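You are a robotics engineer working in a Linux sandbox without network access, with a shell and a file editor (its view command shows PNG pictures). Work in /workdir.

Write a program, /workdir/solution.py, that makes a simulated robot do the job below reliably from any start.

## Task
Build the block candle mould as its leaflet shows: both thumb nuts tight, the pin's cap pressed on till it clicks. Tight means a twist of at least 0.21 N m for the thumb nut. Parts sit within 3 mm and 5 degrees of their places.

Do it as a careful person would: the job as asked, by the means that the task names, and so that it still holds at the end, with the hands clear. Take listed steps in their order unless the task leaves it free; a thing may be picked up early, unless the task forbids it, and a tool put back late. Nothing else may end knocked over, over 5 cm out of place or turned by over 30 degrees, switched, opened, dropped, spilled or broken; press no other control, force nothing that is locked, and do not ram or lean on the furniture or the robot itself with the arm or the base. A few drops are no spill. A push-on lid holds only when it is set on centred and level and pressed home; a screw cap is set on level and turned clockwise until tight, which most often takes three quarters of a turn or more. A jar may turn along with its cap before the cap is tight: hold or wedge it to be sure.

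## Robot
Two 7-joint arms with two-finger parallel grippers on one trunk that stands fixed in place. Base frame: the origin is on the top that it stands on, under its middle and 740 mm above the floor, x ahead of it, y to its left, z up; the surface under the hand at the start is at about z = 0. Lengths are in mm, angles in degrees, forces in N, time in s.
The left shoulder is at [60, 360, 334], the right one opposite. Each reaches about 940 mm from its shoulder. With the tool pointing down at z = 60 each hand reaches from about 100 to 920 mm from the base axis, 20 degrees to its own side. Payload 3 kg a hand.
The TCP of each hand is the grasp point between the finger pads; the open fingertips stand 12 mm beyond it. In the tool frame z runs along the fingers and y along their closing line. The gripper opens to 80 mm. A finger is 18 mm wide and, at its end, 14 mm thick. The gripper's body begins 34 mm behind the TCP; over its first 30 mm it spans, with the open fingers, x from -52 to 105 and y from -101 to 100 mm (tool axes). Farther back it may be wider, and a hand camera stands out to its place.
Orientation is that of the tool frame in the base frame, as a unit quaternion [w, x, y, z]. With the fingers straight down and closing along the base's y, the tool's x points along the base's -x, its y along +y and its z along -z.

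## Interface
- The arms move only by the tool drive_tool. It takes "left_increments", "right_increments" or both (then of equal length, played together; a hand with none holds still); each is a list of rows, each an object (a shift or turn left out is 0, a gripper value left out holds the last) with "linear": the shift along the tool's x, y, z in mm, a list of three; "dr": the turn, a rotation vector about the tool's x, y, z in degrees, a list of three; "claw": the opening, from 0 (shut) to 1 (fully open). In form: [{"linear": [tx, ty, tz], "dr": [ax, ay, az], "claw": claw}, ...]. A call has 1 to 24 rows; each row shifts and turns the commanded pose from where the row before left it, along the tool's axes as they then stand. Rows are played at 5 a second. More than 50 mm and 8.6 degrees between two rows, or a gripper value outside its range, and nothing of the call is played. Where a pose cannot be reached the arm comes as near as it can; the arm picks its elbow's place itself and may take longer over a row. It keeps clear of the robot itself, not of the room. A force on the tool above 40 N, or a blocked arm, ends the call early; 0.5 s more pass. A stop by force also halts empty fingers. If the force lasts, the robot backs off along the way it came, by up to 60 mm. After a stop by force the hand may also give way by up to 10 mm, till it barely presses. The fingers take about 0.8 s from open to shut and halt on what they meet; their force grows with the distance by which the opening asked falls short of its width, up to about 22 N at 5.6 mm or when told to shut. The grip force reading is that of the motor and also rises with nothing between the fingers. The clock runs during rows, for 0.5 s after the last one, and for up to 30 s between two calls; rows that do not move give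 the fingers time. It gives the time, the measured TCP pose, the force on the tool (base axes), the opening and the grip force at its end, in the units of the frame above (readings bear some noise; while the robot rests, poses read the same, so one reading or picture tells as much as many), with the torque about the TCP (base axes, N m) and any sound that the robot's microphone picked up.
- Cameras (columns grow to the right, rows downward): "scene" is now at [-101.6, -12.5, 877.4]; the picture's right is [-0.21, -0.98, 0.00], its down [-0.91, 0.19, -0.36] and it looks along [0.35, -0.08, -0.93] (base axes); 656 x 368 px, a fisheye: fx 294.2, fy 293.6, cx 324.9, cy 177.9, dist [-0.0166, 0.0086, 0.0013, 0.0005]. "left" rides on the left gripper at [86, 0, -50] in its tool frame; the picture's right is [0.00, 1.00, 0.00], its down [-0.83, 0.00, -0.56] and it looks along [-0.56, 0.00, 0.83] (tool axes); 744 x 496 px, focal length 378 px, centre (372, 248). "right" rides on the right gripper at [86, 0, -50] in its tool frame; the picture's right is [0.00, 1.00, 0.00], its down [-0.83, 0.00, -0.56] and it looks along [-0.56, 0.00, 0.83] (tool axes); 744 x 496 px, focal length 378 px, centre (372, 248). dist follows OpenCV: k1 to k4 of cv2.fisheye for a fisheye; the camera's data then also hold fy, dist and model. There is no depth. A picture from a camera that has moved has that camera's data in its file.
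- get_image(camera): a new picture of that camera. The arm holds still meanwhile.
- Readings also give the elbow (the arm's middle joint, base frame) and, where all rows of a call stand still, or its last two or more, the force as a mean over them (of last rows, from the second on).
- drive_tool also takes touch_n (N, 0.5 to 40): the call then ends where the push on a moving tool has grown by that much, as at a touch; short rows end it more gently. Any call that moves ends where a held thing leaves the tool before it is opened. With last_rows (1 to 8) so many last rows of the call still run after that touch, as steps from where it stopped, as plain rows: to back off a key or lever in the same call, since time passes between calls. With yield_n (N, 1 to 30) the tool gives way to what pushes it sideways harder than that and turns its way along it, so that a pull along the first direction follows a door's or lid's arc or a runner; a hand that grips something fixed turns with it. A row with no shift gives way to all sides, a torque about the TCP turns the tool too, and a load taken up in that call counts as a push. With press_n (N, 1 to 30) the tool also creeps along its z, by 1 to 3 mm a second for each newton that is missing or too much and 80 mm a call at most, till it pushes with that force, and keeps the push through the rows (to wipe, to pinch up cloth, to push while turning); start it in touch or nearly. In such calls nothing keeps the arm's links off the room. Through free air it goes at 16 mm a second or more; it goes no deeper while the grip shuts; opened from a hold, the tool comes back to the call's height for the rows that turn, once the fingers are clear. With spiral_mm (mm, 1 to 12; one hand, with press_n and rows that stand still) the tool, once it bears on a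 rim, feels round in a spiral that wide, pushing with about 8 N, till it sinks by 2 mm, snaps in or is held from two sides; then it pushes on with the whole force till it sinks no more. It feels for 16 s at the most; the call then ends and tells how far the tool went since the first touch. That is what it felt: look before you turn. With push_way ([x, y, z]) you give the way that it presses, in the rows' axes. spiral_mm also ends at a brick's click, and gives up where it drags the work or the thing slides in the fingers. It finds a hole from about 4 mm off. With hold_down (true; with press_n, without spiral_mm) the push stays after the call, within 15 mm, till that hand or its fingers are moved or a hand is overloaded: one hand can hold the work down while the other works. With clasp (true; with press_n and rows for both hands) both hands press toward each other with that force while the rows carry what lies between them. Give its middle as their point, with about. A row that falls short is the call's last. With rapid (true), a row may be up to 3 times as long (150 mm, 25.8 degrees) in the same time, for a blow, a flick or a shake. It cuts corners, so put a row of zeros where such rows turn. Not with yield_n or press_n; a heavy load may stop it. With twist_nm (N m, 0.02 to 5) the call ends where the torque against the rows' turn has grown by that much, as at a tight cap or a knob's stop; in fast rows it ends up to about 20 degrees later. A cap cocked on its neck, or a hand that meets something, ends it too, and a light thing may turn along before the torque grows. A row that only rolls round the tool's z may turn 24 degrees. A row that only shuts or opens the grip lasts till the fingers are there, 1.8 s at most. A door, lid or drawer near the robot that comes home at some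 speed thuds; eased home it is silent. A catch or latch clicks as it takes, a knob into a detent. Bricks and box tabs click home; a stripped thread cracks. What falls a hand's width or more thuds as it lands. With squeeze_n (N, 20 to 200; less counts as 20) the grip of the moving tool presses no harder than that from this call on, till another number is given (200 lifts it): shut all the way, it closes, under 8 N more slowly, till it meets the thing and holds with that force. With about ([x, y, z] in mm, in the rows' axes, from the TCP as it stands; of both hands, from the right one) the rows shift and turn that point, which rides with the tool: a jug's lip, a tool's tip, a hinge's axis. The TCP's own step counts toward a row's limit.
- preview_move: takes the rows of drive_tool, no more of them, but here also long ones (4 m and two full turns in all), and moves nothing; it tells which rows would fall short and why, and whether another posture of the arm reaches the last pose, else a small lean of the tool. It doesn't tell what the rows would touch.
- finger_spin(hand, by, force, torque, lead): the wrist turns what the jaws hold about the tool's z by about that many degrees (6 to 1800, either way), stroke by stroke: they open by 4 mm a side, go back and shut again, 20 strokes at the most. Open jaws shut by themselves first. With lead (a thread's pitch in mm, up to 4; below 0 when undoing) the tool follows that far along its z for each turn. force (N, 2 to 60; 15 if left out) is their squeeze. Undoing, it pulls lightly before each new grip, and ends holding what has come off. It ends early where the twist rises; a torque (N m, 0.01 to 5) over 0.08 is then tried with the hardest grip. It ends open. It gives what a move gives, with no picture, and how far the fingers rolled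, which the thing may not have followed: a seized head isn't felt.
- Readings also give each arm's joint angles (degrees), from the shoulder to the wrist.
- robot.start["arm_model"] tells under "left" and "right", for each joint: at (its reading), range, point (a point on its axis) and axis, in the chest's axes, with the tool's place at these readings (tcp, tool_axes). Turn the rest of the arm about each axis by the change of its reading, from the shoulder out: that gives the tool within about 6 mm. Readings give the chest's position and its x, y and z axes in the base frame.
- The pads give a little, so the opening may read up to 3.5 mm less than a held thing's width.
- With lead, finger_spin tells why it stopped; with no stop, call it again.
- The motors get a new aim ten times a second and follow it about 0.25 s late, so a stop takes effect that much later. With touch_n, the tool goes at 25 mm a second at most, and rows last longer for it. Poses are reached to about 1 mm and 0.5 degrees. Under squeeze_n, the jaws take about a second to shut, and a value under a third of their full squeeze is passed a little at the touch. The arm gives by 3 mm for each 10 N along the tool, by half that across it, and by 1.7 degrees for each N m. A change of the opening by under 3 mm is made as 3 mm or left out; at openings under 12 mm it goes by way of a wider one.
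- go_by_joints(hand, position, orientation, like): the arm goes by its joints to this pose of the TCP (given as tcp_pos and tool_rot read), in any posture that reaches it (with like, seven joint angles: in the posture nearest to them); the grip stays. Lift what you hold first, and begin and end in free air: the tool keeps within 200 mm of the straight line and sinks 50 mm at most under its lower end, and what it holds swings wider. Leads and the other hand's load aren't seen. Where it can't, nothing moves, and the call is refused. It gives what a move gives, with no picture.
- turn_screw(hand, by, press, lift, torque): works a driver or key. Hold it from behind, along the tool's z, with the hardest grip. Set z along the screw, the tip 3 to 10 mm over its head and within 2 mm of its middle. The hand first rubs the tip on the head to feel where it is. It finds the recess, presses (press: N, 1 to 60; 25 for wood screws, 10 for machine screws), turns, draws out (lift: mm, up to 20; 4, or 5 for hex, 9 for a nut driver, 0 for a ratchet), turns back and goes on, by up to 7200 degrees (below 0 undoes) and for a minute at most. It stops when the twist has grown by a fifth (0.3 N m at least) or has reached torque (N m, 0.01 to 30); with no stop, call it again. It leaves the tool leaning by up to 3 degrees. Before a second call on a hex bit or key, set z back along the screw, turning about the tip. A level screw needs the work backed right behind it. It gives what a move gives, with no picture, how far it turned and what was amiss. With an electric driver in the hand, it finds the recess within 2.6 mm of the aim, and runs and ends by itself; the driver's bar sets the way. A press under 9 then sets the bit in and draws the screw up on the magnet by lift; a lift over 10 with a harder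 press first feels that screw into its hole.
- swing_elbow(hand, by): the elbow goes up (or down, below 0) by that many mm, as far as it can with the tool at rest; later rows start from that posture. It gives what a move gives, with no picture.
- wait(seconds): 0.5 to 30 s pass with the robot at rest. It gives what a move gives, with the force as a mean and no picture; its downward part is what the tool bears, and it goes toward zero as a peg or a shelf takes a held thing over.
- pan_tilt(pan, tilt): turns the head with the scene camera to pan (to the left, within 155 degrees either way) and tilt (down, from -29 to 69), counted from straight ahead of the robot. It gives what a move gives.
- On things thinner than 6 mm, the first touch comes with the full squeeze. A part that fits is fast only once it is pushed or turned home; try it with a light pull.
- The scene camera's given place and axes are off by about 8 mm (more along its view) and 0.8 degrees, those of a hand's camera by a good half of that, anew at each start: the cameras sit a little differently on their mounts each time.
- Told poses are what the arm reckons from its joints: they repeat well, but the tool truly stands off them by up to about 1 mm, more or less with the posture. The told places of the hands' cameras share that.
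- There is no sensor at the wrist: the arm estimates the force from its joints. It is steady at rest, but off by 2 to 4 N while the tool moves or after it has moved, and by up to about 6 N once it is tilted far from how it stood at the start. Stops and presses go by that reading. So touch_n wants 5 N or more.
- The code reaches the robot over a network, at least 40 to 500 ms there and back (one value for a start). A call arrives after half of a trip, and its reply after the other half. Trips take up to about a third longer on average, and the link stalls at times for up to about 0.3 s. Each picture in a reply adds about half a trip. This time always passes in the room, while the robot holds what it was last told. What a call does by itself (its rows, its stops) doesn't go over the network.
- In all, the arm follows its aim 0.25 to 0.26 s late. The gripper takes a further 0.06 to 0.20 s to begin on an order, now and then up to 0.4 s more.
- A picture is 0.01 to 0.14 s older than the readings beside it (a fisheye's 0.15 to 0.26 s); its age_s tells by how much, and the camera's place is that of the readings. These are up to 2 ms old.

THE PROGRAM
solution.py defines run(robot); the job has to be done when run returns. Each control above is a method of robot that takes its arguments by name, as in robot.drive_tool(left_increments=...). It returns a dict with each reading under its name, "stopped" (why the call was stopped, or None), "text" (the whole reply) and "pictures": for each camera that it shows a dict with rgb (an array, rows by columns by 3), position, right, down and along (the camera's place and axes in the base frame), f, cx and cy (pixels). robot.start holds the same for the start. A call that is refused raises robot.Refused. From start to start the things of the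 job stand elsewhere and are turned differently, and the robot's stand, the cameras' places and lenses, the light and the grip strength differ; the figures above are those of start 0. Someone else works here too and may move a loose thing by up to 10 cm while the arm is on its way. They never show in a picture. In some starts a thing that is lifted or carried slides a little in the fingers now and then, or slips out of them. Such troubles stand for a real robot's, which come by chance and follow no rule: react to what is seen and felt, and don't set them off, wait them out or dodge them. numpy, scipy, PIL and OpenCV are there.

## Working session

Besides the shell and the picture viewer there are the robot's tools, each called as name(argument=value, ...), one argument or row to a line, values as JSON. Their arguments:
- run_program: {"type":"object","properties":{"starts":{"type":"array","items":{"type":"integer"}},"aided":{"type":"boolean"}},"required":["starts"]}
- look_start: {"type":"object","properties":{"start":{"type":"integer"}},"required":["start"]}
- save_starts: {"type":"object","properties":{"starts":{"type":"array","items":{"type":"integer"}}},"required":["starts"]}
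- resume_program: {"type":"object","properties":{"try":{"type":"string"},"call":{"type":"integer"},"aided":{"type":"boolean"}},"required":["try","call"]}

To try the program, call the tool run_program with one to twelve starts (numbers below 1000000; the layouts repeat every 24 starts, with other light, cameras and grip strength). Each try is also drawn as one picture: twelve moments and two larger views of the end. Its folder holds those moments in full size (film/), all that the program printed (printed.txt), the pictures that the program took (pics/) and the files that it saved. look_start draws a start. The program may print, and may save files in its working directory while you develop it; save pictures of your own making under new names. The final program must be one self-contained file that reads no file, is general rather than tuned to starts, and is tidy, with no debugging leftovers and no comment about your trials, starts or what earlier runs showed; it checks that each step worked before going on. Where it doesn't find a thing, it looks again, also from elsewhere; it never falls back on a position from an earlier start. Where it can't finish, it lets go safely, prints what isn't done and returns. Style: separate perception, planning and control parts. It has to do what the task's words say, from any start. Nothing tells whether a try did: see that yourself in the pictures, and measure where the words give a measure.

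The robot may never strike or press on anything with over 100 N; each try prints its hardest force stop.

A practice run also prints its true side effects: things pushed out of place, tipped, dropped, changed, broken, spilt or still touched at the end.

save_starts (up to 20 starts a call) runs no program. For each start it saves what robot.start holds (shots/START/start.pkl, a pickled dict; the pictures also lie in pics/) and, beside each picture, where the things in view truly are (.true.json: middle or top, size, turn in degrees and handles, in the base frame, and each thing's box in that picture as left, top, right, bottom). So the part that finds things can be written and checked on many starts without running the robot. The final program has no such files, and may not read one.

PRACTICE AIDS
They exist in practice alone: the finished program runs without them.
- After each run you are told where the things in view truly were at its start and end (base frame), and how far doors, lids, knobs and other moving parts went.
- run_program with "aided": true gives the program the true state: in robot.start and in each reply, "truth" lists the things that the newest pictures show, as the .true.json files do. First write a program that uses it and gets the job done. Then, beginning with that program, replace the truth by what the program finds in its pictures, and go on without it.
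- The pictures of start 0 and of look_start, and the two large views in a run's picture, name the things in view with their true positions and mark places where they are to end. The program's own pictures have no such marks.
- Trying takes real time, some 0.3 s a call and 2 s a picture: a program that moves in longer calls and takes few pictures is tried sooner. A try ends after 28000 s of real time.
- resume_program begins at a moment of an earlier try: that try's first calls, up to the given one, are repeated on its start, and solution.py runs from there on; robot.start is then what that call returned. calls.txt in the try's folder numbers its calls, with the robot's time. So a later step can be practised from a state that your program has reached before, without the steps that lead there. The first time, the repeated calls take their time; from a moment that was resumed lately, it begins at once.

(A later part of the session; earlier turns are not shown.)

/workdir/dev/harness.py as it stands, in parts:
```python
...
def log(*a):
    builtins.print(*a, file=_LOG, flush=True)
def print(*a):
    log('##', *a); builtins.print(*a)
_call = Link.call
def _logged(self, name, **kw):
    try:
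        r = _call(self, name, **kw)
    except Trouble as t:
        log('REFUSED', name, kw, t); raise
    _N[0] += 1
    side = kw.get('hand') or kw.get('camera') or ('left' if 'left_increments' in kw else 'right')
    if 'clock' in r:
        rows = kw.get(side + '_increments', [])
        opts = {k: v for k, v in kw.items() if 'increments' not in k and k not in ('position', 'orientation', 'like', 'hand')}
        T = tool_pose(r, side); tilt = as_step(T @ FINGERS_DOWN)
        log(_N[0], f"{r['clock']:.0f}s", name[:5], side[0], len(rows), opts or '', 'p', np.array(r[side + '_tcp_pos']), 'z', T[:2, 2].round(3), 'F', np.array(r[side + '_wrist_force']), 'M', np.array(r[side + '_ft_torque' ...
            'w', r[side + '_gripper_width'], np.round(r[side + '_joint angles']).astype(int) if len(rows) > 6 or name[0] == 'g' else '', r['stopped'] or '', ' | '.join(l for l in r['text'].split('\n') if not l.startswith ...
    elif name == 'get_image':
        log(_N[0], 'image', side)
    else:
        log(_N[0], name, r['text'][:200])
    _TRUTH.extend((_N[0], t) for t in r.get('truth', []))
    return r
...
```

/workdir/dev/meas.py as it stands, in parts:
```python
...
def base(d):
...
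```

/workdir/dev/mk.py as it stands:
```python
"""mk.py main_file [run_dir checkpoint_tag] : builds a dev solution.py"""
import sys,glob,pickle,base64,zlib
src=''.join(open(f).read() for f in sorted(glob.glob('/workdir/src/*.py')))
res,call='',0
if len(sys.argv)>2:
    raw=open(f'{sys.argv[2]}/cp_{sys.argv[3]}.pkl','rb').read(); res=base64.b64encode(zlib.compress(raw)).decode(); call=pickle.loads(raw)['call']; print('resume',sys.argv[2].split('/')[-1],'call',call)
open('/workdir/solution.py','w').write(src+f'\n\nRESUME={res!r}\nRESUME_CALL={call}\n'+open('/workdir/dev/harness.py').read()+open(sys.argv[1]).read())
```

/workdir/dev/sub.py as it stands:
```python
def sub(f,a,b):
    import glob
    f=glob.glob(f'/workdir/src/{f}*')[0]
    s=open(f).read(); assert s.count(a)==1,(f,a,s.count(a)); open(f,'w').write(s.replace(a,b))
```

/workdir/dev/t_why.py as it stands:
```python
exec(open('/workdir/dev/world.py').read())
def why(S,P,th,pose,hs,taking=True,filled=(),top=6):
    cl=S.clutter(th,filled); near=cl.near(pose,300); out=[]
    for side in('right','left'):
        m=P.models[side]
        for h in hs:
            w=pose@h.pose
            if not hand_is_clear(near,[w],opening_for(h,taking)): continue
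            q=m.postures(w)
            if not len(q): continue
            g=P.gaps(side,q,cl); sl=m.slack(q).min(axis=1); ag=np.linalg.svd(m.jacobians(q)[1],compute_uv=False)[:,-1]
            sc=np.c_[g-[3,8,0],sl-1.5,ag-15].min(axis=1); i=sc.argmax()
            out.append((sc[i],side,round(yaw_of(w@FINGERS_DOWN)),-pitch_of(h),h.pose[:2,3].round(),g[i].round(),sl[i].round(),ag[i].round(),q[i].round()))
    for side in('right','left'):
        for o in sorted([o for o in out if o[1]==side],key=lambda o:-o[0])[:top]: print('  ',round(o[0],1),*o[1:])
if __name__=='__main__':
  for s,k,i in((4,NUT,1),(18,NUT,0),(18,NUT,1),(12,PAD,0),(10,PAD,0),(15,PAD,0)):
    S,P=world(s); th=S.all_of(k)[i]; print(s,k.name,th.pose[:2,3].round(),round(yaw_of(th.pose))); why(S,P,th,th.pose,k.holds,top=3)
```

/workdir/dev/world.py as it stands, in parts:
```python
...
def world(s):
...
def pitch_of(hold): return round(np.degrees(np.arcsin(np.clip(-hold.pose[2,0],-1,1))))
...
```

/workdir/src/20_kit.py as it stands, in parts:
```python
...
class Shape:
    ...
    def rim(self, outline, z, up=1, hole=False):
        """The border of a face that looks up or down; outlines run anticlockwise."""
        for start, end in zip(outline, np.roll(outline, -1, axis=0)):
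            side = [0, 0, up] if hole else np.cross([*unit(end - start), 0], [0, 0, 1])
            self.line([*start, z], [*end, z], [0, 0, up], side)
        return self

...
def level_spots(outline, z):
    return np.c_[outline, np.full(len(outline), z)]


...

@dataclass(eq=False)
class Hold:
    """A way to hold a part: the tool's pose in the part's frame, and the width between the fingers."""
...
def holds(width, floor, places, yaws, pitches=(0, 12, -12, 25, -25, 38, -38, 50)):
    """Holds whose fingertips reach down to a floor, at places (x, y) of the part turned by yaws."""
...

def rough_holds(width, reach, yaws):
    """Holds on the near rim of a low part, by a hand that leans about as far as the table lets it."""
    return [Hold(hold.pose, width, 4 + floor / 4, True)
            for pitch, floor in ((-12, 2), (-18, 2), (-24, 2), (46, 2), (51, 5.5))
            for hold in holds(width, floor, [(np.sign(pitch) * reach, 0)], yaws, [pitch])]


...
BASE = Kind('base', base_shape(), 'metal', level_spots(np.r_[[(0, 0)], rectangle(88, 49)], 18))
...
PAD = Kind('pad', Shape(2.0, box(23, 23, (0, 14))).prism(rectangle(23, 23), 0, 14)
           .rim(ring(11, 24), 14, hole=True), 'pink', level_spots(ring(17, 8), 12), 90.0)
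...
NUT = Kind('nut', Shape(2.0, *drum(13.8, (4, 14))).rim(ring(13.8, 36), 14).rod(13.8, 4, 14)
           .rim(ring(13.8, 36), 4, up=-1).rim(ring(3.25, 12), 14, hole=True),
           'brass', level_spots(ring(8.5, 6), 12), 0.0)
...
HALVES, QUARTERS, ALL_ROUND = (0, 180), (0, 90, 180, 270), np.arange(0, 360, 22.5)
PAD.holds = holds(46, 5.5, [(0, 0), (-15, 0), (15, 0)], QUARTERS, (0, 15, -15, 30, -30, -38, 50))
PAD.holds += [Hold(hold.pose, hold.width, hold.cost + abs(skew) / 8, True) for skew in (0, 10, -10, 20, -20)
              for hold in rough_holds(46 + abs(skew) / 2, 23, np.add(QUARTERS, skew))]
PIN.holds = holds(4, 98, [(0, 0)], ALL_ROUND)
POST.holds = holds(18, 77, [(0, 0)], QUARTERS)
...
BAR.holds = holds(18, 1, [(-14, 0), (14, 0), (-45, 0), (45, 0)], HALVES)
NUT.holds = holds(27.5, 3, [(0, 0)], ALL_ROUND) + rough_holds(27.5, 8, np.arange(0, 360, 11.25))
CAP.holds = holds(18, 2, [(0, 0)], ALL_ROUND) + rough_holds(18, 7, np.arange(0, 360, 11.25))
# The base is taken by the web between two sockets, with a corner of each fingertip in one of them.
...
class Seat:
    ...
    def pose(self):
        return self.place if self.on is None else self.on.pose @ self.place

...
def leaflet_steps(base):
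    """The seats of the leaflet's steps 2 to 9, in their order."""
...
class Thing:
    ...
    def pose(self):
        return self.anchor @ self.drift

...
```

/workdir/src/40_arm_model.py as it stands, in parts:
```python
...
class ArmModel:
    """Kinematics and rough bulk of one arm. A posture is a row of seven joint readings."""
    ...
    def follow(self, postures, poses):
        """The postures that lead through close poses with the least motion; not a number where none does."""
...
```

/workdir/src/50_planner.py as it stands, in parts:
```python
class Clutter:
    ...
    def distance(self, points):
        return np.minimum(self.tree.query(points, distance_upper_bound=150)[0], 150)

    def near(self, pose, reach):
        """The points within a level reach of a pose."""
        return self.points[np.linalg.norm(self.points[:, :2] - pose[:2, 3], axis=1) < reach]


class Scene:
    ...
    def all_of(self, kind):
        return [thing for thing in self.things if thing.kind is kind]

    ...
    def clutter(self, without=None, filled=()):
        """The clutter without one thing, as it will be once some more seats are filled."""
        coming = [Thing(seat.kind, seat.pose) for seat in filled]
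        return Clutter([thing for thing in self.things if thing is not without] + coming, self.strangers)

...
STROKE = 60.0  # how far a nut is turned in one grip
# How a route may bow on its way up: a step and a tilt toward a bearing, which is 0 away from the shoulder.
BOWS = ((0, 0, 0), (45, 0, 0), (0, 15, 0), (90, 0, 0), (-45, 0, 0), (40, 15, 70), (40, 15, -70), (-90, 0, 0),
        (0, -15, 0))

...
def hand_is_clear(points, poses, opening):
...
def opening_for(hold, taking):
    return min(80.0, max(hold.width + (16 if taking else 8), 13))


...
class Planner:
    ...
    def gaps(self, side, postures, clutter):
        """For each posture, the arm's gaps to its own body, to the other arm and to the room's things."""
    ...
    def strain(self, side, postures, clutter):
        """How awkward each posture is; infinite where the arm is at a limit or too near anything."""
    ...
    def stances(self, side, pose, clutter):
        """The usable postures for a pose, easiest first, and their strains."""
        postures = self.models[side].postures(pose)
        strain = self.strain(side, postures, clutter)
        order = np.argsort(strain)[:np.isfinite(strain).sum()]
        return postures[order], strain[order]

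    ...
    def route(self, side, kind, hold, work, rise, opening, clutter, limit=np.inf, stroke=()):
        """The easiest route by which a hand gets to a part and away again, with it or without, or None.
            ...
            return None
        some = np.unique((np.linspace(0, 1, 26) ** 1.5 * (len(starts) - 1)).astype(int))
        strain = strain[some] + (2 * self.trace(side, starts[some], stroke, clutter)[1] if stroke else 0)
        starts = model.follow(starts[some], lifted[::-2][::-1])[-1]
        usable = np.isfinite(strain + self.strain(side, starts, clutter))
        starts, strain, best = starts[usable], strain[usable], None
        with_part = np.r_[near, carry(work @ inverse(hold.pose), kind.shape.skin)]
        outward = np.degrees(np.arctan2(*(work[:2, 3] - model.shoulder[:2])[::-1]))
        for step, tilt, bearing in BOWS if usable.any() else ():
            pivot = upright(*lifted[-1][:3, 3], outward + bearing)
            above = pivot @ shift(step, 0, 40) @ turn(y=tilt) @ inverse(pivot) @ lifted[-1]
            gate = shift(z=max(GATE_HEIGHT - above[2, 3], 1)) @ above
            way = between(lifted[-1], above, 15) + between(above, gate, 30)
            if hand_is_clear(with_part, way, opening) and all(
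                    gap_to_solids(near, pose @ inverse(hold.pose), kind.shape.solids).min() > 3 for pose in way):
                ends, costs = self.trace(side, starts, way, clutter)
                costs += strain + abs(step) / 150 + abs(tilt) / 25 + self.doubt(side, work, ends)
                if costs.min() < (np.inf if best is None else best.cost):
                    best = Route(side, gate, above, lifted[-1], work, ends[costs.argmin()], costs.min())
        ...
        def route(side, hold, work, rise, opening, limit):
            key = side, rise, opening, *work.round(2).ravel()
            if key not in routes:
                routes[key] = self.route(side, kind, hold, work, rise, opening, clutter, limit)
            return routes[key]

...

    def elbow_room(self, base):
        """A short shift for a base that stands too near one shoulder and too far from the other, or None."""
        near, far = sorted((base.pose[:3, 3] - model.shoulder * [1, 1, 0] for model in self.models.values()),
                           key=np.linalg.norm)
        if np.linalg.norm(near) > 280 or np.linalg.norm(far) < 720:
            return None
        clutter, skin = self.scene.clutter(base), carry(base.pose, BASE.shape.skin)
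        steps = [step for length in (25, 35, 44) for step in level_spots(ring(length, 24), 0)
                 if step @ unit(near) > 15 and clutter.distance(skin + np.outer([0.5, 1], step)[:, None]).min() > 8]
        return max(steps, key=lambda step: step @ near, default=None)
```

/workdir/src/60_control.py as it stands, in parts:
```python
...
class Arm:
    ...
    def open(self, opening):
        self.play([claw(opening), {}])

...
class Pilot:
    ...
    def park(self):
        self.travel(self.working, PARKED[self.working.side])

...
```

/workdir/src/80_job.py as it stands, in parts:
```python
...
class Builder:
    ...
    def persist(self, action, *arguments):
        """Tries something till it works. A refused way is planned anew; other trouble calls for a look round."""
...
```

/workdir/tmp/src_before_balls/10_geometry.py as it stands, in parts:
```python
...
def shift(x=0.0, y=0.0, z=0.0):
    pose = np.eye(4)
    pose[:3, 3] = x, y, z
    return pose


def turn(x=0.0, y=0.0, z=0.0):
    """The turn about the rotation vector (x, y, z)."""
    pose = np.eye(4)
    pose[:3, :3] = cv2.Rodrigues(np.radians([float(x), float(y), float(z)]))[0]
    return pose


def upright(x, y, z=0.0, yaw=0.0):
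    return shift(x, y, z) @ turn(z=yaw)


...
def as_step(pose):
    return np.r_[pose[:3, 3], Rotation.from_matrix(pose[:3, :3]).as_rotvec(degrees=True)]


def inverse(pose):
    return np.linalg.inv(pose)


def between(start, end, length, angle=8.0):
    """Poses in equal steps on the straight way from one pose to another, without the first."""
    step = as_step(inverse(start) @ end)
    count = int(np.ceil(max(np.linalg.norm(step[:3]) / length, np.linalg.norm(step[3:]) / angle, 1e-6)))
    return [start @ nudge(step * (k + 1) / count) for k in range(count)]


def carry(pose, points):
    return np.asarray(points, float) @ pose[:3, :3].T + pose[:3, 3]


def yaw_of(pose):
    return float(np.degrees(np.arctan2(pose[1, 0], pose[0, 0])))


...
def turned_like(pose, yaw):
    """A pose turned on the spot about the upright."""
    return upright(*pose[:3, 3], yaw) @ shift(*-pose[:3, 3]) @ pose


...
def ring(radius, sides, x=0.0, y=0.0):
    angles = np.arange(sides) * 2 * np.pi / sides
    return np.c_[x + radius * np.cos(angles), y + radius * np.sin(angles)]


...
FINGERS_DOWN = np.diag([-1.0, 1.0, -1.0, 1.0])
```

```bash
cd /workdir; export OMP_NUM_THREADS=1; cat > tmp/t.py <<'P'
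exec(open('/workdir/dev/t_why.py').read().split("if __name__")[0])
s,k,i=((4,NUT,1),(15,PAD,0))[int(sys.argv[1])]
S,P=world(s); th=S.all_of(k)[i]; base=S.all_of(BASE)[0]; p0=base.place.copy()
for d,y in ((P.elbow_room(base),0),((0,-44),0),((30,-30),0),((44,0),20),((44,0),-20),((80,0),0),((900,0),0)):
    base.place=turned_like(shift(*d)@p0,y); print(s,d,y,'gap to others',round(S.clutter(base).distance(carry(base.pose,BASE.shape.skin)).min()))
    why(S,P,th,th.pose,[h for h in k.holds if h.rough],top=1)
P
(timeout 570 python3 tmp/t.py 0 > tmp/p1.txt 2>&1 &) ; timeout 570 python3 tmp/t.py 1 > tmp/p2.txt 2>&1; sleep 25; cat tmp/p1.txt tmp/p2.txt | cut -c1-110
```

```text
4 [ 42.5  -11.39   0.  ] 0 gap to others 12
   -5.0 right -160 -24 [7. 4.] [ -2. 356.  42.] 5.0 60.0 [-130.  -41.  132.  158. -126.  -28.  -72.]
   -10.0 left -160 -24 [7. 4.] [240.  -2.   5.] 21.0 81.0 [-143.  -73. -129.   81.  -35.   47.  -74.]
4 (0, -44) 0 gap to others 6
   -5.0 right -160 -24 [7. 4.] [ -2. 356.  14.] 5.0 60.0 [-130.  -41.  132.  158. -126.  -28.  -72.]
   -10.0 left -160 -24 [7. 4.] [240.  -2.   5.] 21.0 81.0 [-143.  -73. -129.   81.  -35.   47.  -74.]
4 (30, -30) 0 gap to others 3
   -5.0 right -160 -24 [7. 4.] [ -2. 356.  27.] 5.0 60.0 [-130.  -41.  132.  158. -126.  -28.  -72.]
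   -10.0 left -160 -24 [7. 4.] [240.  -2.   5.] 21.0 81.0 [-143.  -73. -129.   81.  -35.   47.  -74.]
4 (44, 0) 20 gap to others 1
   -13.3 right -138 -12 [4. 7.] [-10. 390.  55.] 1.0 19.0 [ 50.  19.  -5. 173. 111.   2.  71.]
   -18.3 left -138 -12 [4. 7.] [ 46. -10.  57.] 45.0 85.0 [ 84.  54.  -7.  87.  27.  36. -79.]
4 (44, 0) -20 gap to others 13
   -4.8 right -172 -24 [7. 3.] [ -2. 384.  41.] 5.0 61.0 [  41.   39.  -44.  158. -127.  -28.  -64.]
   -9.8 left -172 -24 [7. 3.] [192.  -2.  18.] 23.0 73.0 [-133.  -68. -141.   76.  -16.   50.  -94.]
4 (80, 0) 0 gap to others 1
   -4.8 right -172 -24 [7. 3.] [ -2. 384.  63.] 5.0 61.0 [  41.   39.  -44.  158. -127.  -28.  -64.]
   -9.8 left -172 -24 [7. 3.] [192.  -2.  18.] 23.0 73.0 [-133.  -68. -141.   76.  -16.   50.  -94.]
4 (900, 0) 0 gap to others 150
   -4.8 right -172 -24 [7. 3.] [ -2. 384.  86.] 5.0 61.0 [  41.   39.  -44.  158. -127.  -28.  -64.]
   -9.8 left -172 -24 [7. 3.] [192.  -2.  18.] 23.0 73.0 [-133.  -68. -141.   76.  -16.   50.  -94.]
15 [44.  0.  0.] 0 gap to others 38
   -3.9 right 110 -18 [  8. -22.] [ -1. 517.  40.] 14.0 51.0 [-75.  30.  38. 160. 142. -14.  71.]
   -18.3 left 180 -12 [23. -0.] [119. -10.  67.] 8.0 21.0 [-122.  -91. -114.   36.  -58.   75.  -92.]
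15 (0, -44) 0 gap to others 35
   -3.9 right 160 -12 [22. -8.] [ -1. 446.  49.] 5.0 15.0 [  -9.   22.  -35.  169. -113.   -9.  -92.]
   -18.3 left 180 -12 [23. -0.] [119. -10.  58.] 8.0 21.0 [-122.  -91. -114.   36.  -58.   75.  -92.]
15 (30, -30) 0 gap to others 29
   -3.9 right 110 -18 [  8. -22.] [ -1. 517.  28.] 14.0 51.0 [-75.  30.  38. 160. 142. -14.  71.]
   -18.3 left 180 -12 [23. -0.] [119. -10.  71.] 8.0 21.0 [-122.  -91. -114.   36.  -58.   75.  -92.]
15 (44, 0) 20 gap to others 38
   -3.9 right 160 -12 [22. -8.] [ -1. 446.  81.] 5.0 15.0 [  -9.   22.  -35.  169. -113.   -9.  -92.]
   -18.3 left 180 -12 [23. -0.] [119. -10.  62.] 8.0 21.0 [-122.  -91. -114.   36.  -58.   75.  -92.]
15 (44, 0) -20 gap to others 42
   -3.9 right 160 -12 [22. -8.] [ -1. 446.  47.] 5.0 15.0 [  -9.   22.  -35.  169. -113.   -9.  -92.]
   -26.5 left -170 -12 [23.  4.] [ 19. -18.  52.] 25.0 41.0 [  89.   74.  -23.   49.   38.   63. -106.]
15 (80, 0) 0 gap to others 19
   0.7 right 160 -18 [22. -8.] [  4. 443.  70.] 12.0 43.0 [   8.   33.  -45.  162. -122.  -21.  -74.]
   -18.3 left 180 -12 [23. -0.] [119. -10.  86.] 8.0 21.0 [-122.  -91. -114.   36.  -58.   75.  -92.]
15 (900, 0) 0 gap to others 150
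   0.7 right 160 -18 [22. -8.] [  4. 443.  86.] 12.0 43.0 [   8.   33.  -45.  162. -122.  -21.  -74.]
   -18.3 left 180 -12 [23. -0.] [119. -10.  86.] 8.0 21.0 [-122.  -91. -114.   36.  -58.   75.  -92.]
```

```bash
cd /workdir; export OMP_NUM_THREADS=1; python3 - <<'P'
exec(open('dev/sub.py').read())
s=open('src/20_kit.py').read()
a=s.index("def rough_holds"); b=s.index("@dataclass(eq=False)\nclass Kind")
s=s[:a]+'''def rough_holds(width, rim, yaws, cost=4.0):
    """Holds on the near side of a low part by a leaning hand, whose fingertips reach just past a rim."""
    leans = ((-12, 2, 11.3), (-18, 2, 12.3), (-24, 2, 13.1), (46, 2, 11.1), (51, 6, 9))  # pitch, floor, reach
    return [Hold(hold.pose, width, cost + floor / 4 + 4 / bite, True) for pitch, floor, reach in leans
            for bite in (6, 2) for hold in holds(width, floor, [(np.sign(pitch) * (rim + reach - bite), 0)], yaws, [pitch])]


'''+s[b:]
a=s.index("PAD.holds += "); b=s.index("PIN.holds")
s=s[:a]+'''PAD.holds += [hold for skew in (0, 10, -10, 20, -20)
              for hold in rough_holds(46 + abs(skew) / 2, 19 - abs(skew) / 3, np.add(QUARTERS, skew), 4 + abs(skew) / 8)]
'''+s[b:]
s=s.replace("rough_holds(27.5, 8, ","rough_holds(27.5, 0, ").replace("rough_holds(18, 7, ","rough_holds(18, 0, ")
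open('src/20_kit.py','w').write(s)
P
cat > tmp/t.py <<'P'
exec(open('/workdir/dev/t_why.py').read().split("if __name__")[0])
s,k,i=((4,NUT,1),(15,PAD,0))[int(sys.argv[1])]
S,P=world(s); th=S.all_of(k)[i]; base=S.all_of(BASE)[0]; p0=base.place.copy()
for d,y in ((P.elbow_room(base),0),((31,-31),0),((80,0),0)):
    base.place=turned_like(shift(*d)@p0,y); print(s,d,y,'gap to others',round(S.clutter(base).distance(carry(base.pose,BASE.shape.skin)).min()))
    hs=[h for h in k.holds if h.rough]; why(S,P,th,th.pose,hs,top=2); cl=S.clutter(th); t=time.time()
    R=[(r.cost,side,h) for side in ('right','left') for h in hs for r in [P.route(side,k,h,th.pose@h.pose,6,opening_for(h,True),cl)] if r]
    for c,side,h in sorted(R,key=lambda r:r[0])[:3]: print('   route',round(c,1),side,-pitch_of(h),h.pose[:3,3].round(),h.width)
    print(time.time()-t)
P
(timeout 570 python3 tmp/t.py 0 > tmp/p1.txt 2>&1 &) ; timeout 570 python3 tmp/t.py 1 > tmp/p2.txt 2>&1; sleep 25; cat tmp/p1.txt tmp/p2.txt | cut -c1-110
```

```text
4 [ 42.5  -11.39   0.  ] 0 gap to others 12
   0.1 right 20 51 [6. 4.] [  3. 444.   6.] 9.0 124.0 [ 10.  18.   1. 165.  -9.  47.   1.]
   -2.1 right -160 -24 [9. 6.] [  1. 348.  44.] 3.0 61.0 [-127.  -42.  130.  159. -123.  -30.  -74.]
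   -4.9 left 20 51 [6. 4.] [76.  3.  1.] 36.0 80.0 [ 78.  63. -13.  74.  71.  70.  48.]
   -7.1 left -160 -24 [9. 6.] [85.  1. 46.] 43.0 80.0 [  74.   56.    1.   81.   33.   46. -109.]
   route 8.4 left -24 [ 9.  6. 17.] 27.5
   route 11.2 right 51 [ 6.  4. 21.] 27.5
   route 11.8 left 51 [ 6.  4. 21.] 27.5
4.621070861816406
4 (31, -31) 0 gap to others 2
   0.1 right 20 51 [6. 4.] [  3. 444.  10.] 9.0 124.0 [ 10.  18.   1. 165.  -9.  47.   1.]
   -2.1 right -160 -24 [9. 6.] [  1. 348.  29.] 3.0 61.0 [-127.  -42.  130.  159. -123.  -30.  -74.]
   -4.9 left 20 51 [6. 4.] [76.  3.  1.] 36.0 80.0 [ 78.  63. -13.  74.  71.  70.  48.]
   -7.1 left -160 -24 [9. 6.] [85.  1. 46.] 43.0 80.0 [  74.   56.    1.   81.   33.   46. -109.]
   route 7.2 right 51 [ 6.  4. 21.] 27.5
   route 8.4 left -24 [ 9.  6. 17.] 27.5
   route 9.6 right 51 [ 2.  2. 21.] 27.5
4.733850717544556
4 (80, 0) 0 gap to others 1
   0.1 right 20 51 [6. 4.] [  3. 444.  10.] 9.0 124.0 [ 10.  18.   1. 165.  -9.  47.   1.]
   -1.8 right -172 -24 [10.  4.] [  1. 439.  21.] 2.0 75.0 [  19.   33.  -17.  152. -162.  -22.  -24.]
   -4.9 left 20 51 [6. 4.] [76.  3.  1.] 36.0 80.0 [ 78.  63. -13.  74.  71.  70.  48.]
   -6.8 left -172 -24 [10.  4.] [257.   1.  -5.] 6.0 76.0 [-149.  -93. -106.   72.  -63.   67.  -76.]
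   route 7.2 right 51 [ 6.  4. 21.] 27.5
   route 7.7 left -24 [ 9.  6. 17.] 27.5
   route 8.1 left -24 [10.  4. 17.] 27.5
5.290170192718506
15 [44.  0.  0.] 0 gap to others 38
   -4.3 right 110 -18 [  8. -21.] [ -1. 455.  86.] 6.0 27.0 [ -24.   30.  -38.  168. -107.  -22.  -66.]
   -4.3 right 110 -24 [  8. -22.] [ -1. 488.  86.] 5.0 68.0 [ -54.   32.   -2.  153. -159.  -19.   -6.]
   -13.0 left 180 -12 [28. -0.] [51. -5. 63.] 21.0 20.0 [  76.   78.    4.   38.    8.   67. -106.]
   -17.0 left 180 -12 [24. -0.] [28. -9. 66.] 18.0 21.0 [  88.   81.  -28.   37.   42.   71. -114.]
2.995171546936035
15 (31, -31) 0 gap to others 28
   -3.7 right 170 -12 [25. -4.] [ -1. 464.  45.] 4.0 13.0 [ 153.  -21. -153.  170.  112.   -8.   78.]
   -4.3 right 110 -18 [  8. -21.] [ -1. 455.  73.] 6.0 27.0 [ -24.   30.  -38.  168. -107.  -22.  -66.]
   -13.0 left 180 -12 [28. -0.] [51. -5. 68.] 21.0 20.0 [  76.   78.    4.   38.    8.   67. -106.]
   -17.0 left 180 -12 [24. -0.] [28. -9. 70.] 18.0 21.0 [  88.   81.  -28.   37.   42.   71. -114.]
3.2760469913482666
15 (80, 0) 0 gap to others 19
   0.4 right 160 -18 [21. -8.] [  3. 444.  71.] 5.0 41.0 [  18.   39.  -54.  165. -109.  -28.  -86.]
   0.4 right 160 -24 [22. -8.] [  3. 444.  46.] 9.0 72.0 [  -2.   35.  -27.  152. -150.  -24.  -39.]
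   -13.0 left 180 -12 [28. -0.] [51. -5. 86.] 21.0 20.0 [  76.   78.    4.   38.    8.   67. -106.]
   -17.0 left 180 -12 [24. -0.] [28. -9. 86.] 18.0 21.0 [  88.   81.  -28.   37.   42.   71. -114.]
3.514375686645508
```

```bash
cd /workdir; export OMP_NUM_THREADS=1; cat > tmp/t.py <<'P'
exec(open('/workdir/dev/t_why.py').read().split("if __name__")[0])
S,P=world(15); k=PAD; th=S.all_of(k)[0]; base=S.all_of(BASE)[0]; p0=base.place.copy(); m=P.models['right']
for d in ((44,0),(38,-22),(31,-31),(80,0)):
    base.place=shift(*d)@p0; cl=S.clutter(th); print(d)
    for h in k.holds:
        w=th.pose@h.pose; op=opening_for(h,True); near=cl.near(w,300)
        if h.rough and hand_is_clear(near,[w],op):
            q,st=P.stances('right',w,cl)
            if len(q):
                wp=np.r_[near,carry(th.pose,k.shape.skin)]; out=np.degrees(np.arctan2(*(w[:2,3]-m.shoulder[:2])[::-1])); row=''
                for step in (0,15,30,45):
                    L=shift(z=6)@w; ab=shift(*(step*np.array([np.cos(np.radians(out)),np.sin(np.radians(out))])),40)@L; way=between(L,ab,15)+between(ab,shift(z=330-ab[2,3])@ab,30)
                    ch=m.follow(q,way); ok=np.array([np.isfinite(P.strain('right',c,cl)) for c in ch])
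                    row+=f' {step}:{int(hand_is_clear(wp,way,op))}/{np.cumprod(ok,0).sum(0).max()}of{len(way)}'
                print('  ',round(yaw_of(w@FINGERS_DOWN)),-pitch_of(h),h.pose[:2,3].round(),len(q),st[0].round(1),P.gaps('right',q,cl)[0].round(),row)
P
python3 tmp/t.py
```

```text
(44, 0)
   110 -18 [  8. -21.] 99 8.3 [ -1. 513.  44.]  0:1/4of12 15:1/4of12 30:1/5of13 45:0/6of14
   110 -24 [  8. -22.] 75 8.2 [ -1. 480.  86.]  0:1/4of12 15:1/3of12 30:1/4of13 45:0/5of14
(38, -22)
   170 -12 [25. -4.] 61 8.6 [ -1. 446.  37.]  0:1/0of12 15:1/5of12 30:1/6of13 45:0/6of14
   110 -18 [  8. -21.] 99 8.3 [ -1. 513.  31.]  0:1/4of12 15:1/4of12 30:1/5of13 45:0/6of14
   110 -24 [  8. -22.] 75 8.2 [ -1. 480.  74.]  0:1/4of12 15:1/3of12 30:0/4of13 45:0/5of14
(31, -31)
   170 -12 [25. -4.] 61 8.6 [ -1. 446.  32.]  0:1/0of12 15:1/5of12 30:1/6of13 45:1/6of14
   110 -18 [  8. -21.] 99 8.3 [ -1. 513.  27.]  0:1/4of12 15:1/4of12 30:1/5of13 45:0/6of14
   110 -24 [  8. -22.] 75 8.2 [ -1. 480.  66.]  0:1/4of12 15:1/3of12 30:0/4of13 45:0/5of14
(80, 0)
   170 -12 [25. -4.] 61 8.6 [ -1. 446.  67.]  0:1/0of12 15:1/5of12 30:0/6of13 45:0/6of14
   110 -18 [  8. -21.] 99 8.3 [ -1. 513.  61.]  0:1/4of12 15:1/4of12 30:1/5of13 45:1/6of14
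   110 -24 [  8. -22.] 75 8.2 [ -1. 480.  86.]  0:1/4of12 15:1/3of12 30:1/4of13 45:1/5of14
   160 -18 [18. -6.] 54 7.6 [ -0. 446.  66.]  0:1/0of12 15:1/4of12 30:1/5of13 45:1/5of14
   160 -18 [21. -8.] 52 5.1 [  3. 446.  65.]  0:1/4of12 15:1/4of12 30:1/5of13 45:1/5of14
   160 -24 [18. -7.] 26 8.0 [ -0. 444.  48.]  0:1/3of12 15:1/3of12 30:1/3of13 45:1/3of14
   160 -24 [22. -8.] 25 5.6 [  3. 444.  46.]  0:1/3of12 15:1/3of12 30:1/3of13 45:1/3of14
```

```bash
cd /workdir; export OMP_NUM_THREADS=1; python3 - <<'P'
exec(open('dev/sub.py').read())
sub('50','''# How a route may bow on its way up: a step and a tilt toward a bearing, which is 0 away from the shoulder.
BOWS = ((0, 0, 0), (45, 0, 0), (0, 15, 0), (90, 0, 0), (-45, 0, 0), (40, 15, 70), (40, 15, -70), (-90, 0, 0),
        (0, -15, 0))''','''# How a route may bow on its way up: a rise, and a step and a tilt toward a bearing that is 0 away from the shoulder.
BOWS = ((40, 0, 0, 0), (40, 45, 0, 0), (40, 0, 15, 0), (40, 90, 0, 0), (40, -45, 0, 0), (40, 40, 15, 70),
        (40, 40, 15, -70), (40, -90, 0, 0), (40, 0, -15, 0), (130, 100, 0, 0), (150, 110, 0, 25), (150, 110, 0, -25))''')
sub('50',"for step, tilt, bearing in BOWS","for climb, step, tilt, bearing in BOWS")
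sub('50',"shift(step, 0, 40)","shift(step, 0, climb)")
P
(timeout 560 python3 dev/t_plan.py 4 0 1 2 3 5 6 7 8 9 > tmp/p1.txt 2>&1 &) ; timeout 560 python3 dev/t_plan.py 15 11 13 14 16 17 19 22 23 > tmp/p2.txt 2>&1; sleep 15; cat tmp/p1.txt tmp/p2.txt
```

```text
 4 slide [ 43. -11.   0.] r40(0) early nut:r51(16) pa:r(8)>r30(4) pi:r(2) po:l(3) po:r(7) po:r(1) po:r(1) fl:r12d17(3) fl:r25d17(4) sm:l-25d17(6) sm:r38d17(5) fr:r(1) ba:r(2) nu:r(2)+r12(1) nu:r12(2)+r0(1) ca:r(2)+r0(1) 84
 0 pa:r30(4) pi:l(2) po:l(10) po:l(3) po:r12(3) po:l(2) fl:ld17(3) fl:NONE sm:l-12d17(5) sm:r25d17(3) fr:l(2) ba:l(3) nu:l(3)+l0(1) nu:r25(4)+l0(0) ca:l(2)+l0(0) 109
 1 pa:r30(4) pi:r(1) po:l12(4) po:r(1) po:r(1) po:r(2) fl:r-12d17(2) fl:r12d17(3) sm:r12d17(6) sm:r38d17(5) fr:r(1) ba:r(1) nu:r25(2)+l0(1) nu:r(1)+r0(0) ca:r-12(2)+r0(1) 66
 2 pa:r30(5) pi:r(0) po:r(1) po:r(0) po:r(1) po:r(1) fl:rd17(1) fl:rd17(1) sm:rd17(1) sm:rd17(1) fr:r(1) ba:l(2) nu:l(2)+r0(0) nu:r-12(2)+r0(0) ca:l(2)+r0(0) 80
 3 early cap:r(5) pa:r30(5) pi:r(0) po:r(1) po:r(0) po:r(1) po:r(1) fl:rd17(1) fl:rd17(1) sm:rd17(1) sm:rd17(2) fr:r(1) ba:r(2) nu:r(1)+r12(0) nu:l(2)+r0(0) ca:r(1)+r0(0) 52
 5 pa:r30(4) pi:r12(2) po:r12(2) po:l(2) po:r(1) po:r(1) fl:ld17(3) fl:rd17(2) sm:ld17(3) sm:rd17(2) fr:r(1) ba:r25(4) nu:r(1)+r0(1) nu:r38(8)+l0(0) ca:l(3)+r20(0) 55
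 6 pa:r30(3) pi:r(0) po:r(1) po:r(1) po:r(0) po:r(1) fl:rd17(1) fl:rd17(1) sm:rd17(1) sm:rd17(1) fr:r(0) ba:r(1) nu:l(2)+r12(0) nu:l(3)+r0(0) ca:r-25(3)+r0(0) 55
15 slide [44.  0.  0.] r-28(0) pa:NONE pi:r(2) po:r(2) po:l12(3) po:r(1) po:r(1) fl:r12d17(3) fl:rd17(2) sm:r12d17(3) sm:r12d17(3) fr:r(1) ba:r(2) nu:r(1)+r0(1) nu:r12(2)+r-25(1) ca:r-12(2)+r0(2) 96
11 pa:r30(4) pi:r(1) po:r(1) po:l(2) po:r(1) po:r(1) fl:rd17(2) fl:rd17(1) sm:r12d17(2) sm:rd17(1) fr:r(1) ba:r(2) nu:l(3)+r0(0) nu:l-12(5)+l0(0) ca:r(1)+r0(1) 40
13 early cap:r38(13) pa:r30(3) pi:r(2) po:l25(7) po:r(1) po:r(1) po:r12(2) fl:rd17(1) fl:r12d17(3) sm:r12d17(4) sm:rd17(2) fr:r(1) ba:l(2) nu:l(2)+l0(0) nu:l(3)+r0(0) ca:r(2)+r0(2) 81
14 pa:r30(4) pi:r(0) po:r(1) po:r(1) po:r(1) po:r(0) fl:rd17(1) fl:rd17(1) sm:rd17(1) sm:rd17(1) fr:r(1) ba:r(1) nu:l(3)+r0(0) nu:l-12(5)+r12(1) ca:l(2)+r0(0) 74
16 pa:r30(4) pi:r(2) po:r(2) po:l(2) po:r(1) po:r(1) fl:rd17(3) fl:rd17(1) sm:r12d17(3) sm:rd17(1) fr:r(1) ba:r(2) nu:r(0)+r0(1) nu:l(3)+l0(0) ca:r(2)+r0(1) 36
17 pa:r30(3) pi:r(1) po:r(1) po:r(3) po:r(1) po:r(1) fl:rd17(2) fl:rd17(1) sm:rd17(2) sm:rd17(1) fr:r(1) ba:r(2) nu:l(2)+r0(0) nu:r-25(3)+l0(0) ca:l(2)+r0(1) 86
19 pa:r30(3) pi:r(0) po:r(1) po:r(1) po:r(1) po:r(1) fl:rd17(1) fl:rd17(1) sm:rd17(1) sm:rd17(1) fr:r(1) ba:r(3) nu:r25(3)+r0(1) nu:l(3)+r0(0) ca:l(2)+r0(0) 84
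22 pa:r30(3) pi:r(1) po:r(1) po:r(1) po:r12(2) po:l(2) fl:rd17(2) fl:rd17(3) sm:rd17(1) sm:r12d17(3) fr:r(1) ba:r(2) nu:l(2)+l0(0) nu:l-12(5)+r0(0) ca:r(2)+r0(1) 53
```

```bash
cd /workdir; export OMP_NUM_THREADS=1; cat > tmp/t.py <<'P'
exec(open('/workdir/dev/t_why.py').read().split("if __name__")[0])
S,P=world(15); k=PAD; th=S.all_of(k)[0]; base=S.all_of(BASE)[0]; p0=base.place.copy(); m=P.models['right']
for d in ((44,0),(31,-31)):
    base.place=shift(*d)@p0; cl=S.clutter(th); print(d)
    for h in k.holds:
        w=th.pose@h.pose; op=opening_for(h,True); near=cl.near(w,300)
        if h.rough and hand_is_clear(near,[w],op):
            q,st=P.stances('right',w,cl)
            if len(q):
                wp=np.r_[near,carry(th.pose,k.shape.skin)]; out=np.degrees(np.arctan2(*(w[:2,3]-m.shoulder[:2])[::-1])); row=''
                for climb,step,tilt,bear in ((60,60,0,0),(130,100,0,0),(150,110,0,25),(150,110,0,-25),(100,120,0,0),(100,120,0,-25),(80,60,15,0),(130,100,25,0),(130,100,-25,0),(130,100,25,-25)):
                    L=shift(z=6)@w; pv=upright(*L[:3,3],out+bear); ab=pv@shift(step,0,climb)@turn(y=tilt)@inverse(pv)@L; way=between(L,ab,15)+between(ab,shift(z=330-ab[2,3])@ab,30)
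                    ch=m.follow(q,way); ok=np.array([np.isfinite(P.strain('right',c,cl)) for c in ch])
                    row+=f' {int(hand_is_clear(wp,way,op))}/{np.cumprod(ok,0).sum(0).max()}of{len(way)}'
                print('  ',round(yaw_of(w@FINGERS_DOWN)),-pitch_of(h),row)
S,P=world(0); base=S.all_of(BASE)[0]; steps=leaflet_steps(base); seat=steps[7]; th=S.all_of(seat.kind)[0]; print(seat.pose[:3,3])
why(S,P,th,shift(z=17)@seat.pose,seat.kind.holds,False,steps[:7],top=2)
P
python3 tmp/t.py; cat tmp/p1.txt | tail -3; tail -1 tmp/p2.txt
```

```text
(44, 0)
   110 -18  0/6of15 0/6of17 0/6of19 1/6of19 0/6of18 1/6of18 0/3of15 0/3of17 0/12of17 1/3of17
   110 -24  0/4of15 0/4of17 0/4of19 1/4of19 0/4of18 1/4of18 0/2of15 0/2of17 0/11of17 1/2of17
(31, -31)
   170 -12  1/7of15 1/7of17 1/7of19 0/7of19 0/8of18 0/8of18 1/4of15 1/4of17 1/12of17 0/4of17
   110 -18  0/6of15 0/6of17 1/6of19 0/6of19 0/6of18 0/6of18 0/3of15 0/3of17 1/12of17 0/3of17
   110 -24  0/4of15 0/4of17 1/4of19 0/4of19 0/4of18 0/4of18 0/2of15 0/2of17 1/11of17 0/2of17
[ 109.2  -133.24   21.  ]
   6.5 right -6 0 [0. 0.] [ 35. 261.  86.] 8.0 24.0 [ -23.  -10.   93.  157. -156.  -25. -126.]
   6.5 right 174 0 [0. 0.] [ 35. 261.  86.] 8.0 24.0 [ -23.  -10.   93.  157. -156.  -25.   54.]
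   28.9 left -6 12 [0. 0.] [69. 37. 86.] 40.0 88.0 [121.  17. -38. 134.  36.  40.  48.]
   26.9 left 174 0 [0. 0.] [97. 35. 86.] 41.0 104.0 [  7.  50.  76. 133. -65.  55. -59.]
 3 early cap:r(5) pa:r30(5) pi:r(0) po:r(1) po:r(0) po:r(1) po:r(1) fl:rd17(1) fl:rd17(1) sm:rd17(1) sm:rd17(2) fr:r(1) ba:r(2) nu:r(1)+r12(0) nu:l(2)+r0(0) ca:r(1)+r0(0) 52
 5 pa:r30(4) pi:r12(2) po:r12(2) po:l(2) po:r(1) po:r(1) fl:ld17(3) fl:rd17(2) sm:ld17(3) sm:rd17(2) fr:r(1) ba:r25(4) nu:r(1)+r0(1) nu:r38(8)+l0(0) ca:l(3)+r20(0) 55
 6 pa:r30(3) pi:r(0) po:r(1) po:r(1) po:r(0) po:r(1) fl:rd17(1) fl:rd17(1) sm:rd17(1) sm:rd17(1) fr:r(0) ba:r(1) nu:l(2)+r12(0) nu:l(3)+r0(0) ca:r-25(3)+r0(0) 55
22 pa:r30(3) pi:r(1) po:r(1) po:r(1) po:r12(2) po:l(2) fl:rd17(2) fl:rd17(3) sm:rd17(1) sm:r12d17(3) fr:r(1) ba:r(2) nu:l(2)+l0(0) nu:l-12(5)+r0(0) ca:r(2)+r0(1) 53
```

```bash
cd /workdir; export OMP_NUM_THREADS=1; cat > tmp/t.py <<'P'
exec(open('/workdir/dev/t_why.py').read().split("if __name__")[0])
rng=np.random.default_rng(0); B=np.round(rng.uniform([40,0,-35,-180],[200,150,35,180],(300,4))).astype(int)
if sys.argv[1]=='0':
    S,P=world(15); k=PAD; th=S.all_of(k)[0]; base=S.all_of(BASE)[0]; base.place=shift(44,0)@base.place; cl=S.clutter(th); B[:,3]//=3
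    C=[('right',h,th.pose@h.pose,6,opening_for(h,True)) for h in k.holds if h.rough]
else:
    S,P=world(0); base=S.all_of(BASE)[0]; steps=leaflet_steps(base); seat=steps[7]; k=seat.kind; th=S.all_of(k)[0]; cl=S.clutter(th,steps[:7])
    C=[(s,h,shift(z=17)@seat.pose@h.pose,85,69) for s in('left','right') for h in k.holds]
C=[c for c in C if hand_is_clear(cl.near(c[2],300),[c[2]],c[4]) and len(P.stances(c[0],c[2],cl)[0])]; print(len(C)); t=time.time()
for side,h,w,rise,op in C:
    q,st=P.stances(side,w,cl); ch=P.models[side].follow(q,between(w,shift(z=rise)@w,12)); ok=np.array([np.isfinite(P.strain(side,c,cl)) for c in ch]); n=np.cumprod(ok,0).sum(0).max()
    good=[]
    for b in B[:150] if n==len(ch) else ():
        BOWS=(b,); r=P.route(side,k,h,w,rise,op,cl)
        if r: good.append((round(r.cost),b.tolist()))
    print(side,round(yaw_of(w@FINGERS_DOWN)),-pitch_of(h),n,len(ch),len(good),sorted(good)[:4],flush=True)
P
(timeout 400 python3 tmp/t.py 0 > tmp/p1.txt 2>&1 &) ; timeout 400 python3 tmp/t.py 1 > tmp/p2.txt 2>&1; sleep 5; cat tmp/p1.txt tmp/p2.txt | cut -c1-170
```

```text
14
left -6 0 6 8 0 []
left -6 12 7 8 0 []
left -6 -12 6 8 0 []
left -6 -25 6 8 0 []
left 174 0 5 8 0 []
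left 174 12 5 8 0 []
left 174 25 7 8 0 []
right -6 0 3 8 0 []
right -6 12 2 8 0 []
right -6 -12 3 8 0 []
right -6 -25 2 8 0 []
right 174 0 3 8 0 []
right 174 12 3 8 0 []
right 174 25 2 8 0 []
```

```bash
cd /workdir; export OMP_NUM_THREADS=1; cat tmp/p1.txt | cut -c1-200; python3 - <<'P'
exec(open('dev/sub.py').read())
s=open('src/50_planner.py').read()
a=s.index("    def elbow_room(")
s=s[:a]+'''    def elbow_room(self, base):
        """A short shift away from the robot for a base that stands too near a shoulder, or None."""
        columns = np.array([ArmModel.MAST[0, :2], *(model.shoulder[:2] for model in self.models.values())])
        clutter, skin = self.scene.clutter(base), carry(base.pose, BASE.shape.skin)

        def distances(step):
            return np.linalg.norm(base.pose[:2, 3] + step[:2] - columns, axis=1)

        if distances(np.zeros(2))[1:].min() > 280:
            return None
        steps = [step for length in (25, 35, 44) for step in level_spots(ring(length, 24), 0)
                 if (distances(step) - distances(0 * step))[1:].max() > 15
                 and clutter.distance(skin + np.outer([0.5, 1], step)[:, None]).min() > 8]
        return min(steps, key=lambda step: (distances(step) ** -2).sum(), default=None)
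'''
s=s.replace("if (distances(step) - distances(0 * step))[1:].max() > 15\n                 and clutter","if distances(step)[1:].min() > distances(0 * step)[1:].min() + 12\n                 and clutter")
open('src/50_planner.py','w').write(s)
P
(timeout 400 python3 tmp/t.py 0 > tmp/p1.txt 2>&1 &) ;timeout 400 python3 dev/t_plan.py 0 7; cat tmp/p1.txt | cut -c1-200
```

```text
2
right 110 -18 1 1 0 []
right 110 -24 1 1 0 []
 0 slide [44.  0.  0.] r-28(0) pa:r(8)>r30(4) pi:l(2) po:l(4) po:l(2) po:r(2) po:l(2) fl:ld17(3) fl:ld17(4) sm:ld17(3) sm:r12d17(3) fr:r12(2) ba:l(2) nu:r-25(3)+l0(0) nu:r25(4)+l0(0) ca:l(2)+l0(0) 105
 7 pa:l30(9) pi:r(2) po:l12(4) po:r(1) po:r(1) po:l(2) fl:rd17(1) fl:r12d17(3) sm:rd17(3) sm:rd17(2) fr:r(1) ba:l(3) nu:l(3)+l0(0) nu:r38(5)+r0(0) ca:r(2)+r0(2) 85
2
right 110 -18 1 1 0 []
right 110 -24 1 1 0 []
```

```bash
cd /workdir; export OMP_NUM_THREADS=1; python3 - <<'P'
s=open('dev/harness.py').read()
s=s.replace("def _logged(self, name, **kw):\n    try:","class DevStop(Exception): pass\n_T0 = time.time(); DEV_LIMIT = 4500\ndef _logged(self, name, **kw):\n    if time.time() - _T0 > DEV_LIMIT: raise DevStop('dev time limit')\n    try:")
open('dev/harness.py','w').write(s)
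P
cat > dev/m_slide.py <<'P'
def dev_main(b, st):
    base = b.seats[0].on
    b.persist(b.make_room, base)
    log('base', as_step(base.pose))
    b.planner.elbow_room = lambda base: np.array([35., 5, 0])
    b.persist(b.make_room, base)
    log('base', as_step(base.pose))
    b.pilot.park()
P
python3 dev/mk.py dev/m_slide.py runs/034_start44 survey
```

```text
resume 034_start44 call 31
```

resume_program(
  try="034_start44",
  call=31,
  aided=true,
)

```text
start 44: the program ran to its end; ended at 119 s after 39 calls; force stops 0; side effects: none; picture: runs/036_start44/film.png
truly, at the start (base frame, mm): mould base middle [308.0, -413.0, 69.0], turned -169.0 degrees; corner post middle [358.0, -123.0, 55.0], turned -86.0 degrees; corner post middle [362.0, -173.0, 55.0], turned -86.0 degrees; corner post middle [308.0, -127.0, 55.0], turned -86.0 degrees; corner post middle [312.0, -177.0, 55.0], turned -86.0 degrees; fluted mould wall middle [260.0, -155.0, 48.0], turned -86.0 degrees; fluted mould wall middle [222.0, -158.0, 48.0], turned -86.0 degrees; smooth mould wall middle [184.0, -161.0, 48.0], turned -86.0 degrees; smooth mould wall middle [146.0, -163.0, 48.0], turned -86.0 degrees; top frame middle [440.0, -628.0, 17.0], turned -88.0 degrees; centring bar middle [352.0, -631.0, 16.0], turned -88.0 degrees; thumb nut middle [472.0, -444.0, 7.0], turned -165.0 degrees; mould leaflet middle [631.0, -337.0, 133.0], turned -86.0 degrees; frame rest middle [414.0, -629.0, 6.0], turned -88.0 degrees; puzzle leaflet middle [604.0, 190.0, 133.0], turned -90.0 degrees; light switch rocker middle [785.0, -550.0, 453.0], turned to 7.0 degrees (shut -7.0, open 7.0)
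truly, at the end (base frame, mm): mould base middle [371.0, -414.0, 69.0], turned -164.0 degrees; corner post middle [358.0, -123.0, 55.0], turned -86.0 degrees; corner post middle [362.0, -173.0, 55.0], turned -86.0 degrees; corner post middle [308.0, -127.0, 55.0], turned -86.0 degrees; corner post middle [312.0, -177.0, 55.0], turned -86.0 degrees; fluted mould wall middle [260.0, -155.0, 48.0], turned -86.0 degrees; fluted mould wall middle [222.0, -158.0, 48.0], turned -86.0 degrees; smooth mould wall middle [184.0, -161.0, 48.0], turned -86.0 degrees; smooth mould wall middle [146.0, -163.0, 48.0], turned -86.0 degrees; top frame middle [440.0, -628.0, 17.0], turned -88.0 degrees; centring bar middle [352.0, -631.0, 16.0], turned -88.0 degrees; thumb nut middle [490.0, -445.0, 7.0], turned -166.0 degrees; pin cap middle [253.0, -536.0, 8.0], turned 122.0 degrees
truly, parts that move: light switch rocker turns from -7 (shut) to 7 (open) degrees: 7 at the start, 7 to 7 on the way, 7 at the end
FINISHED
```

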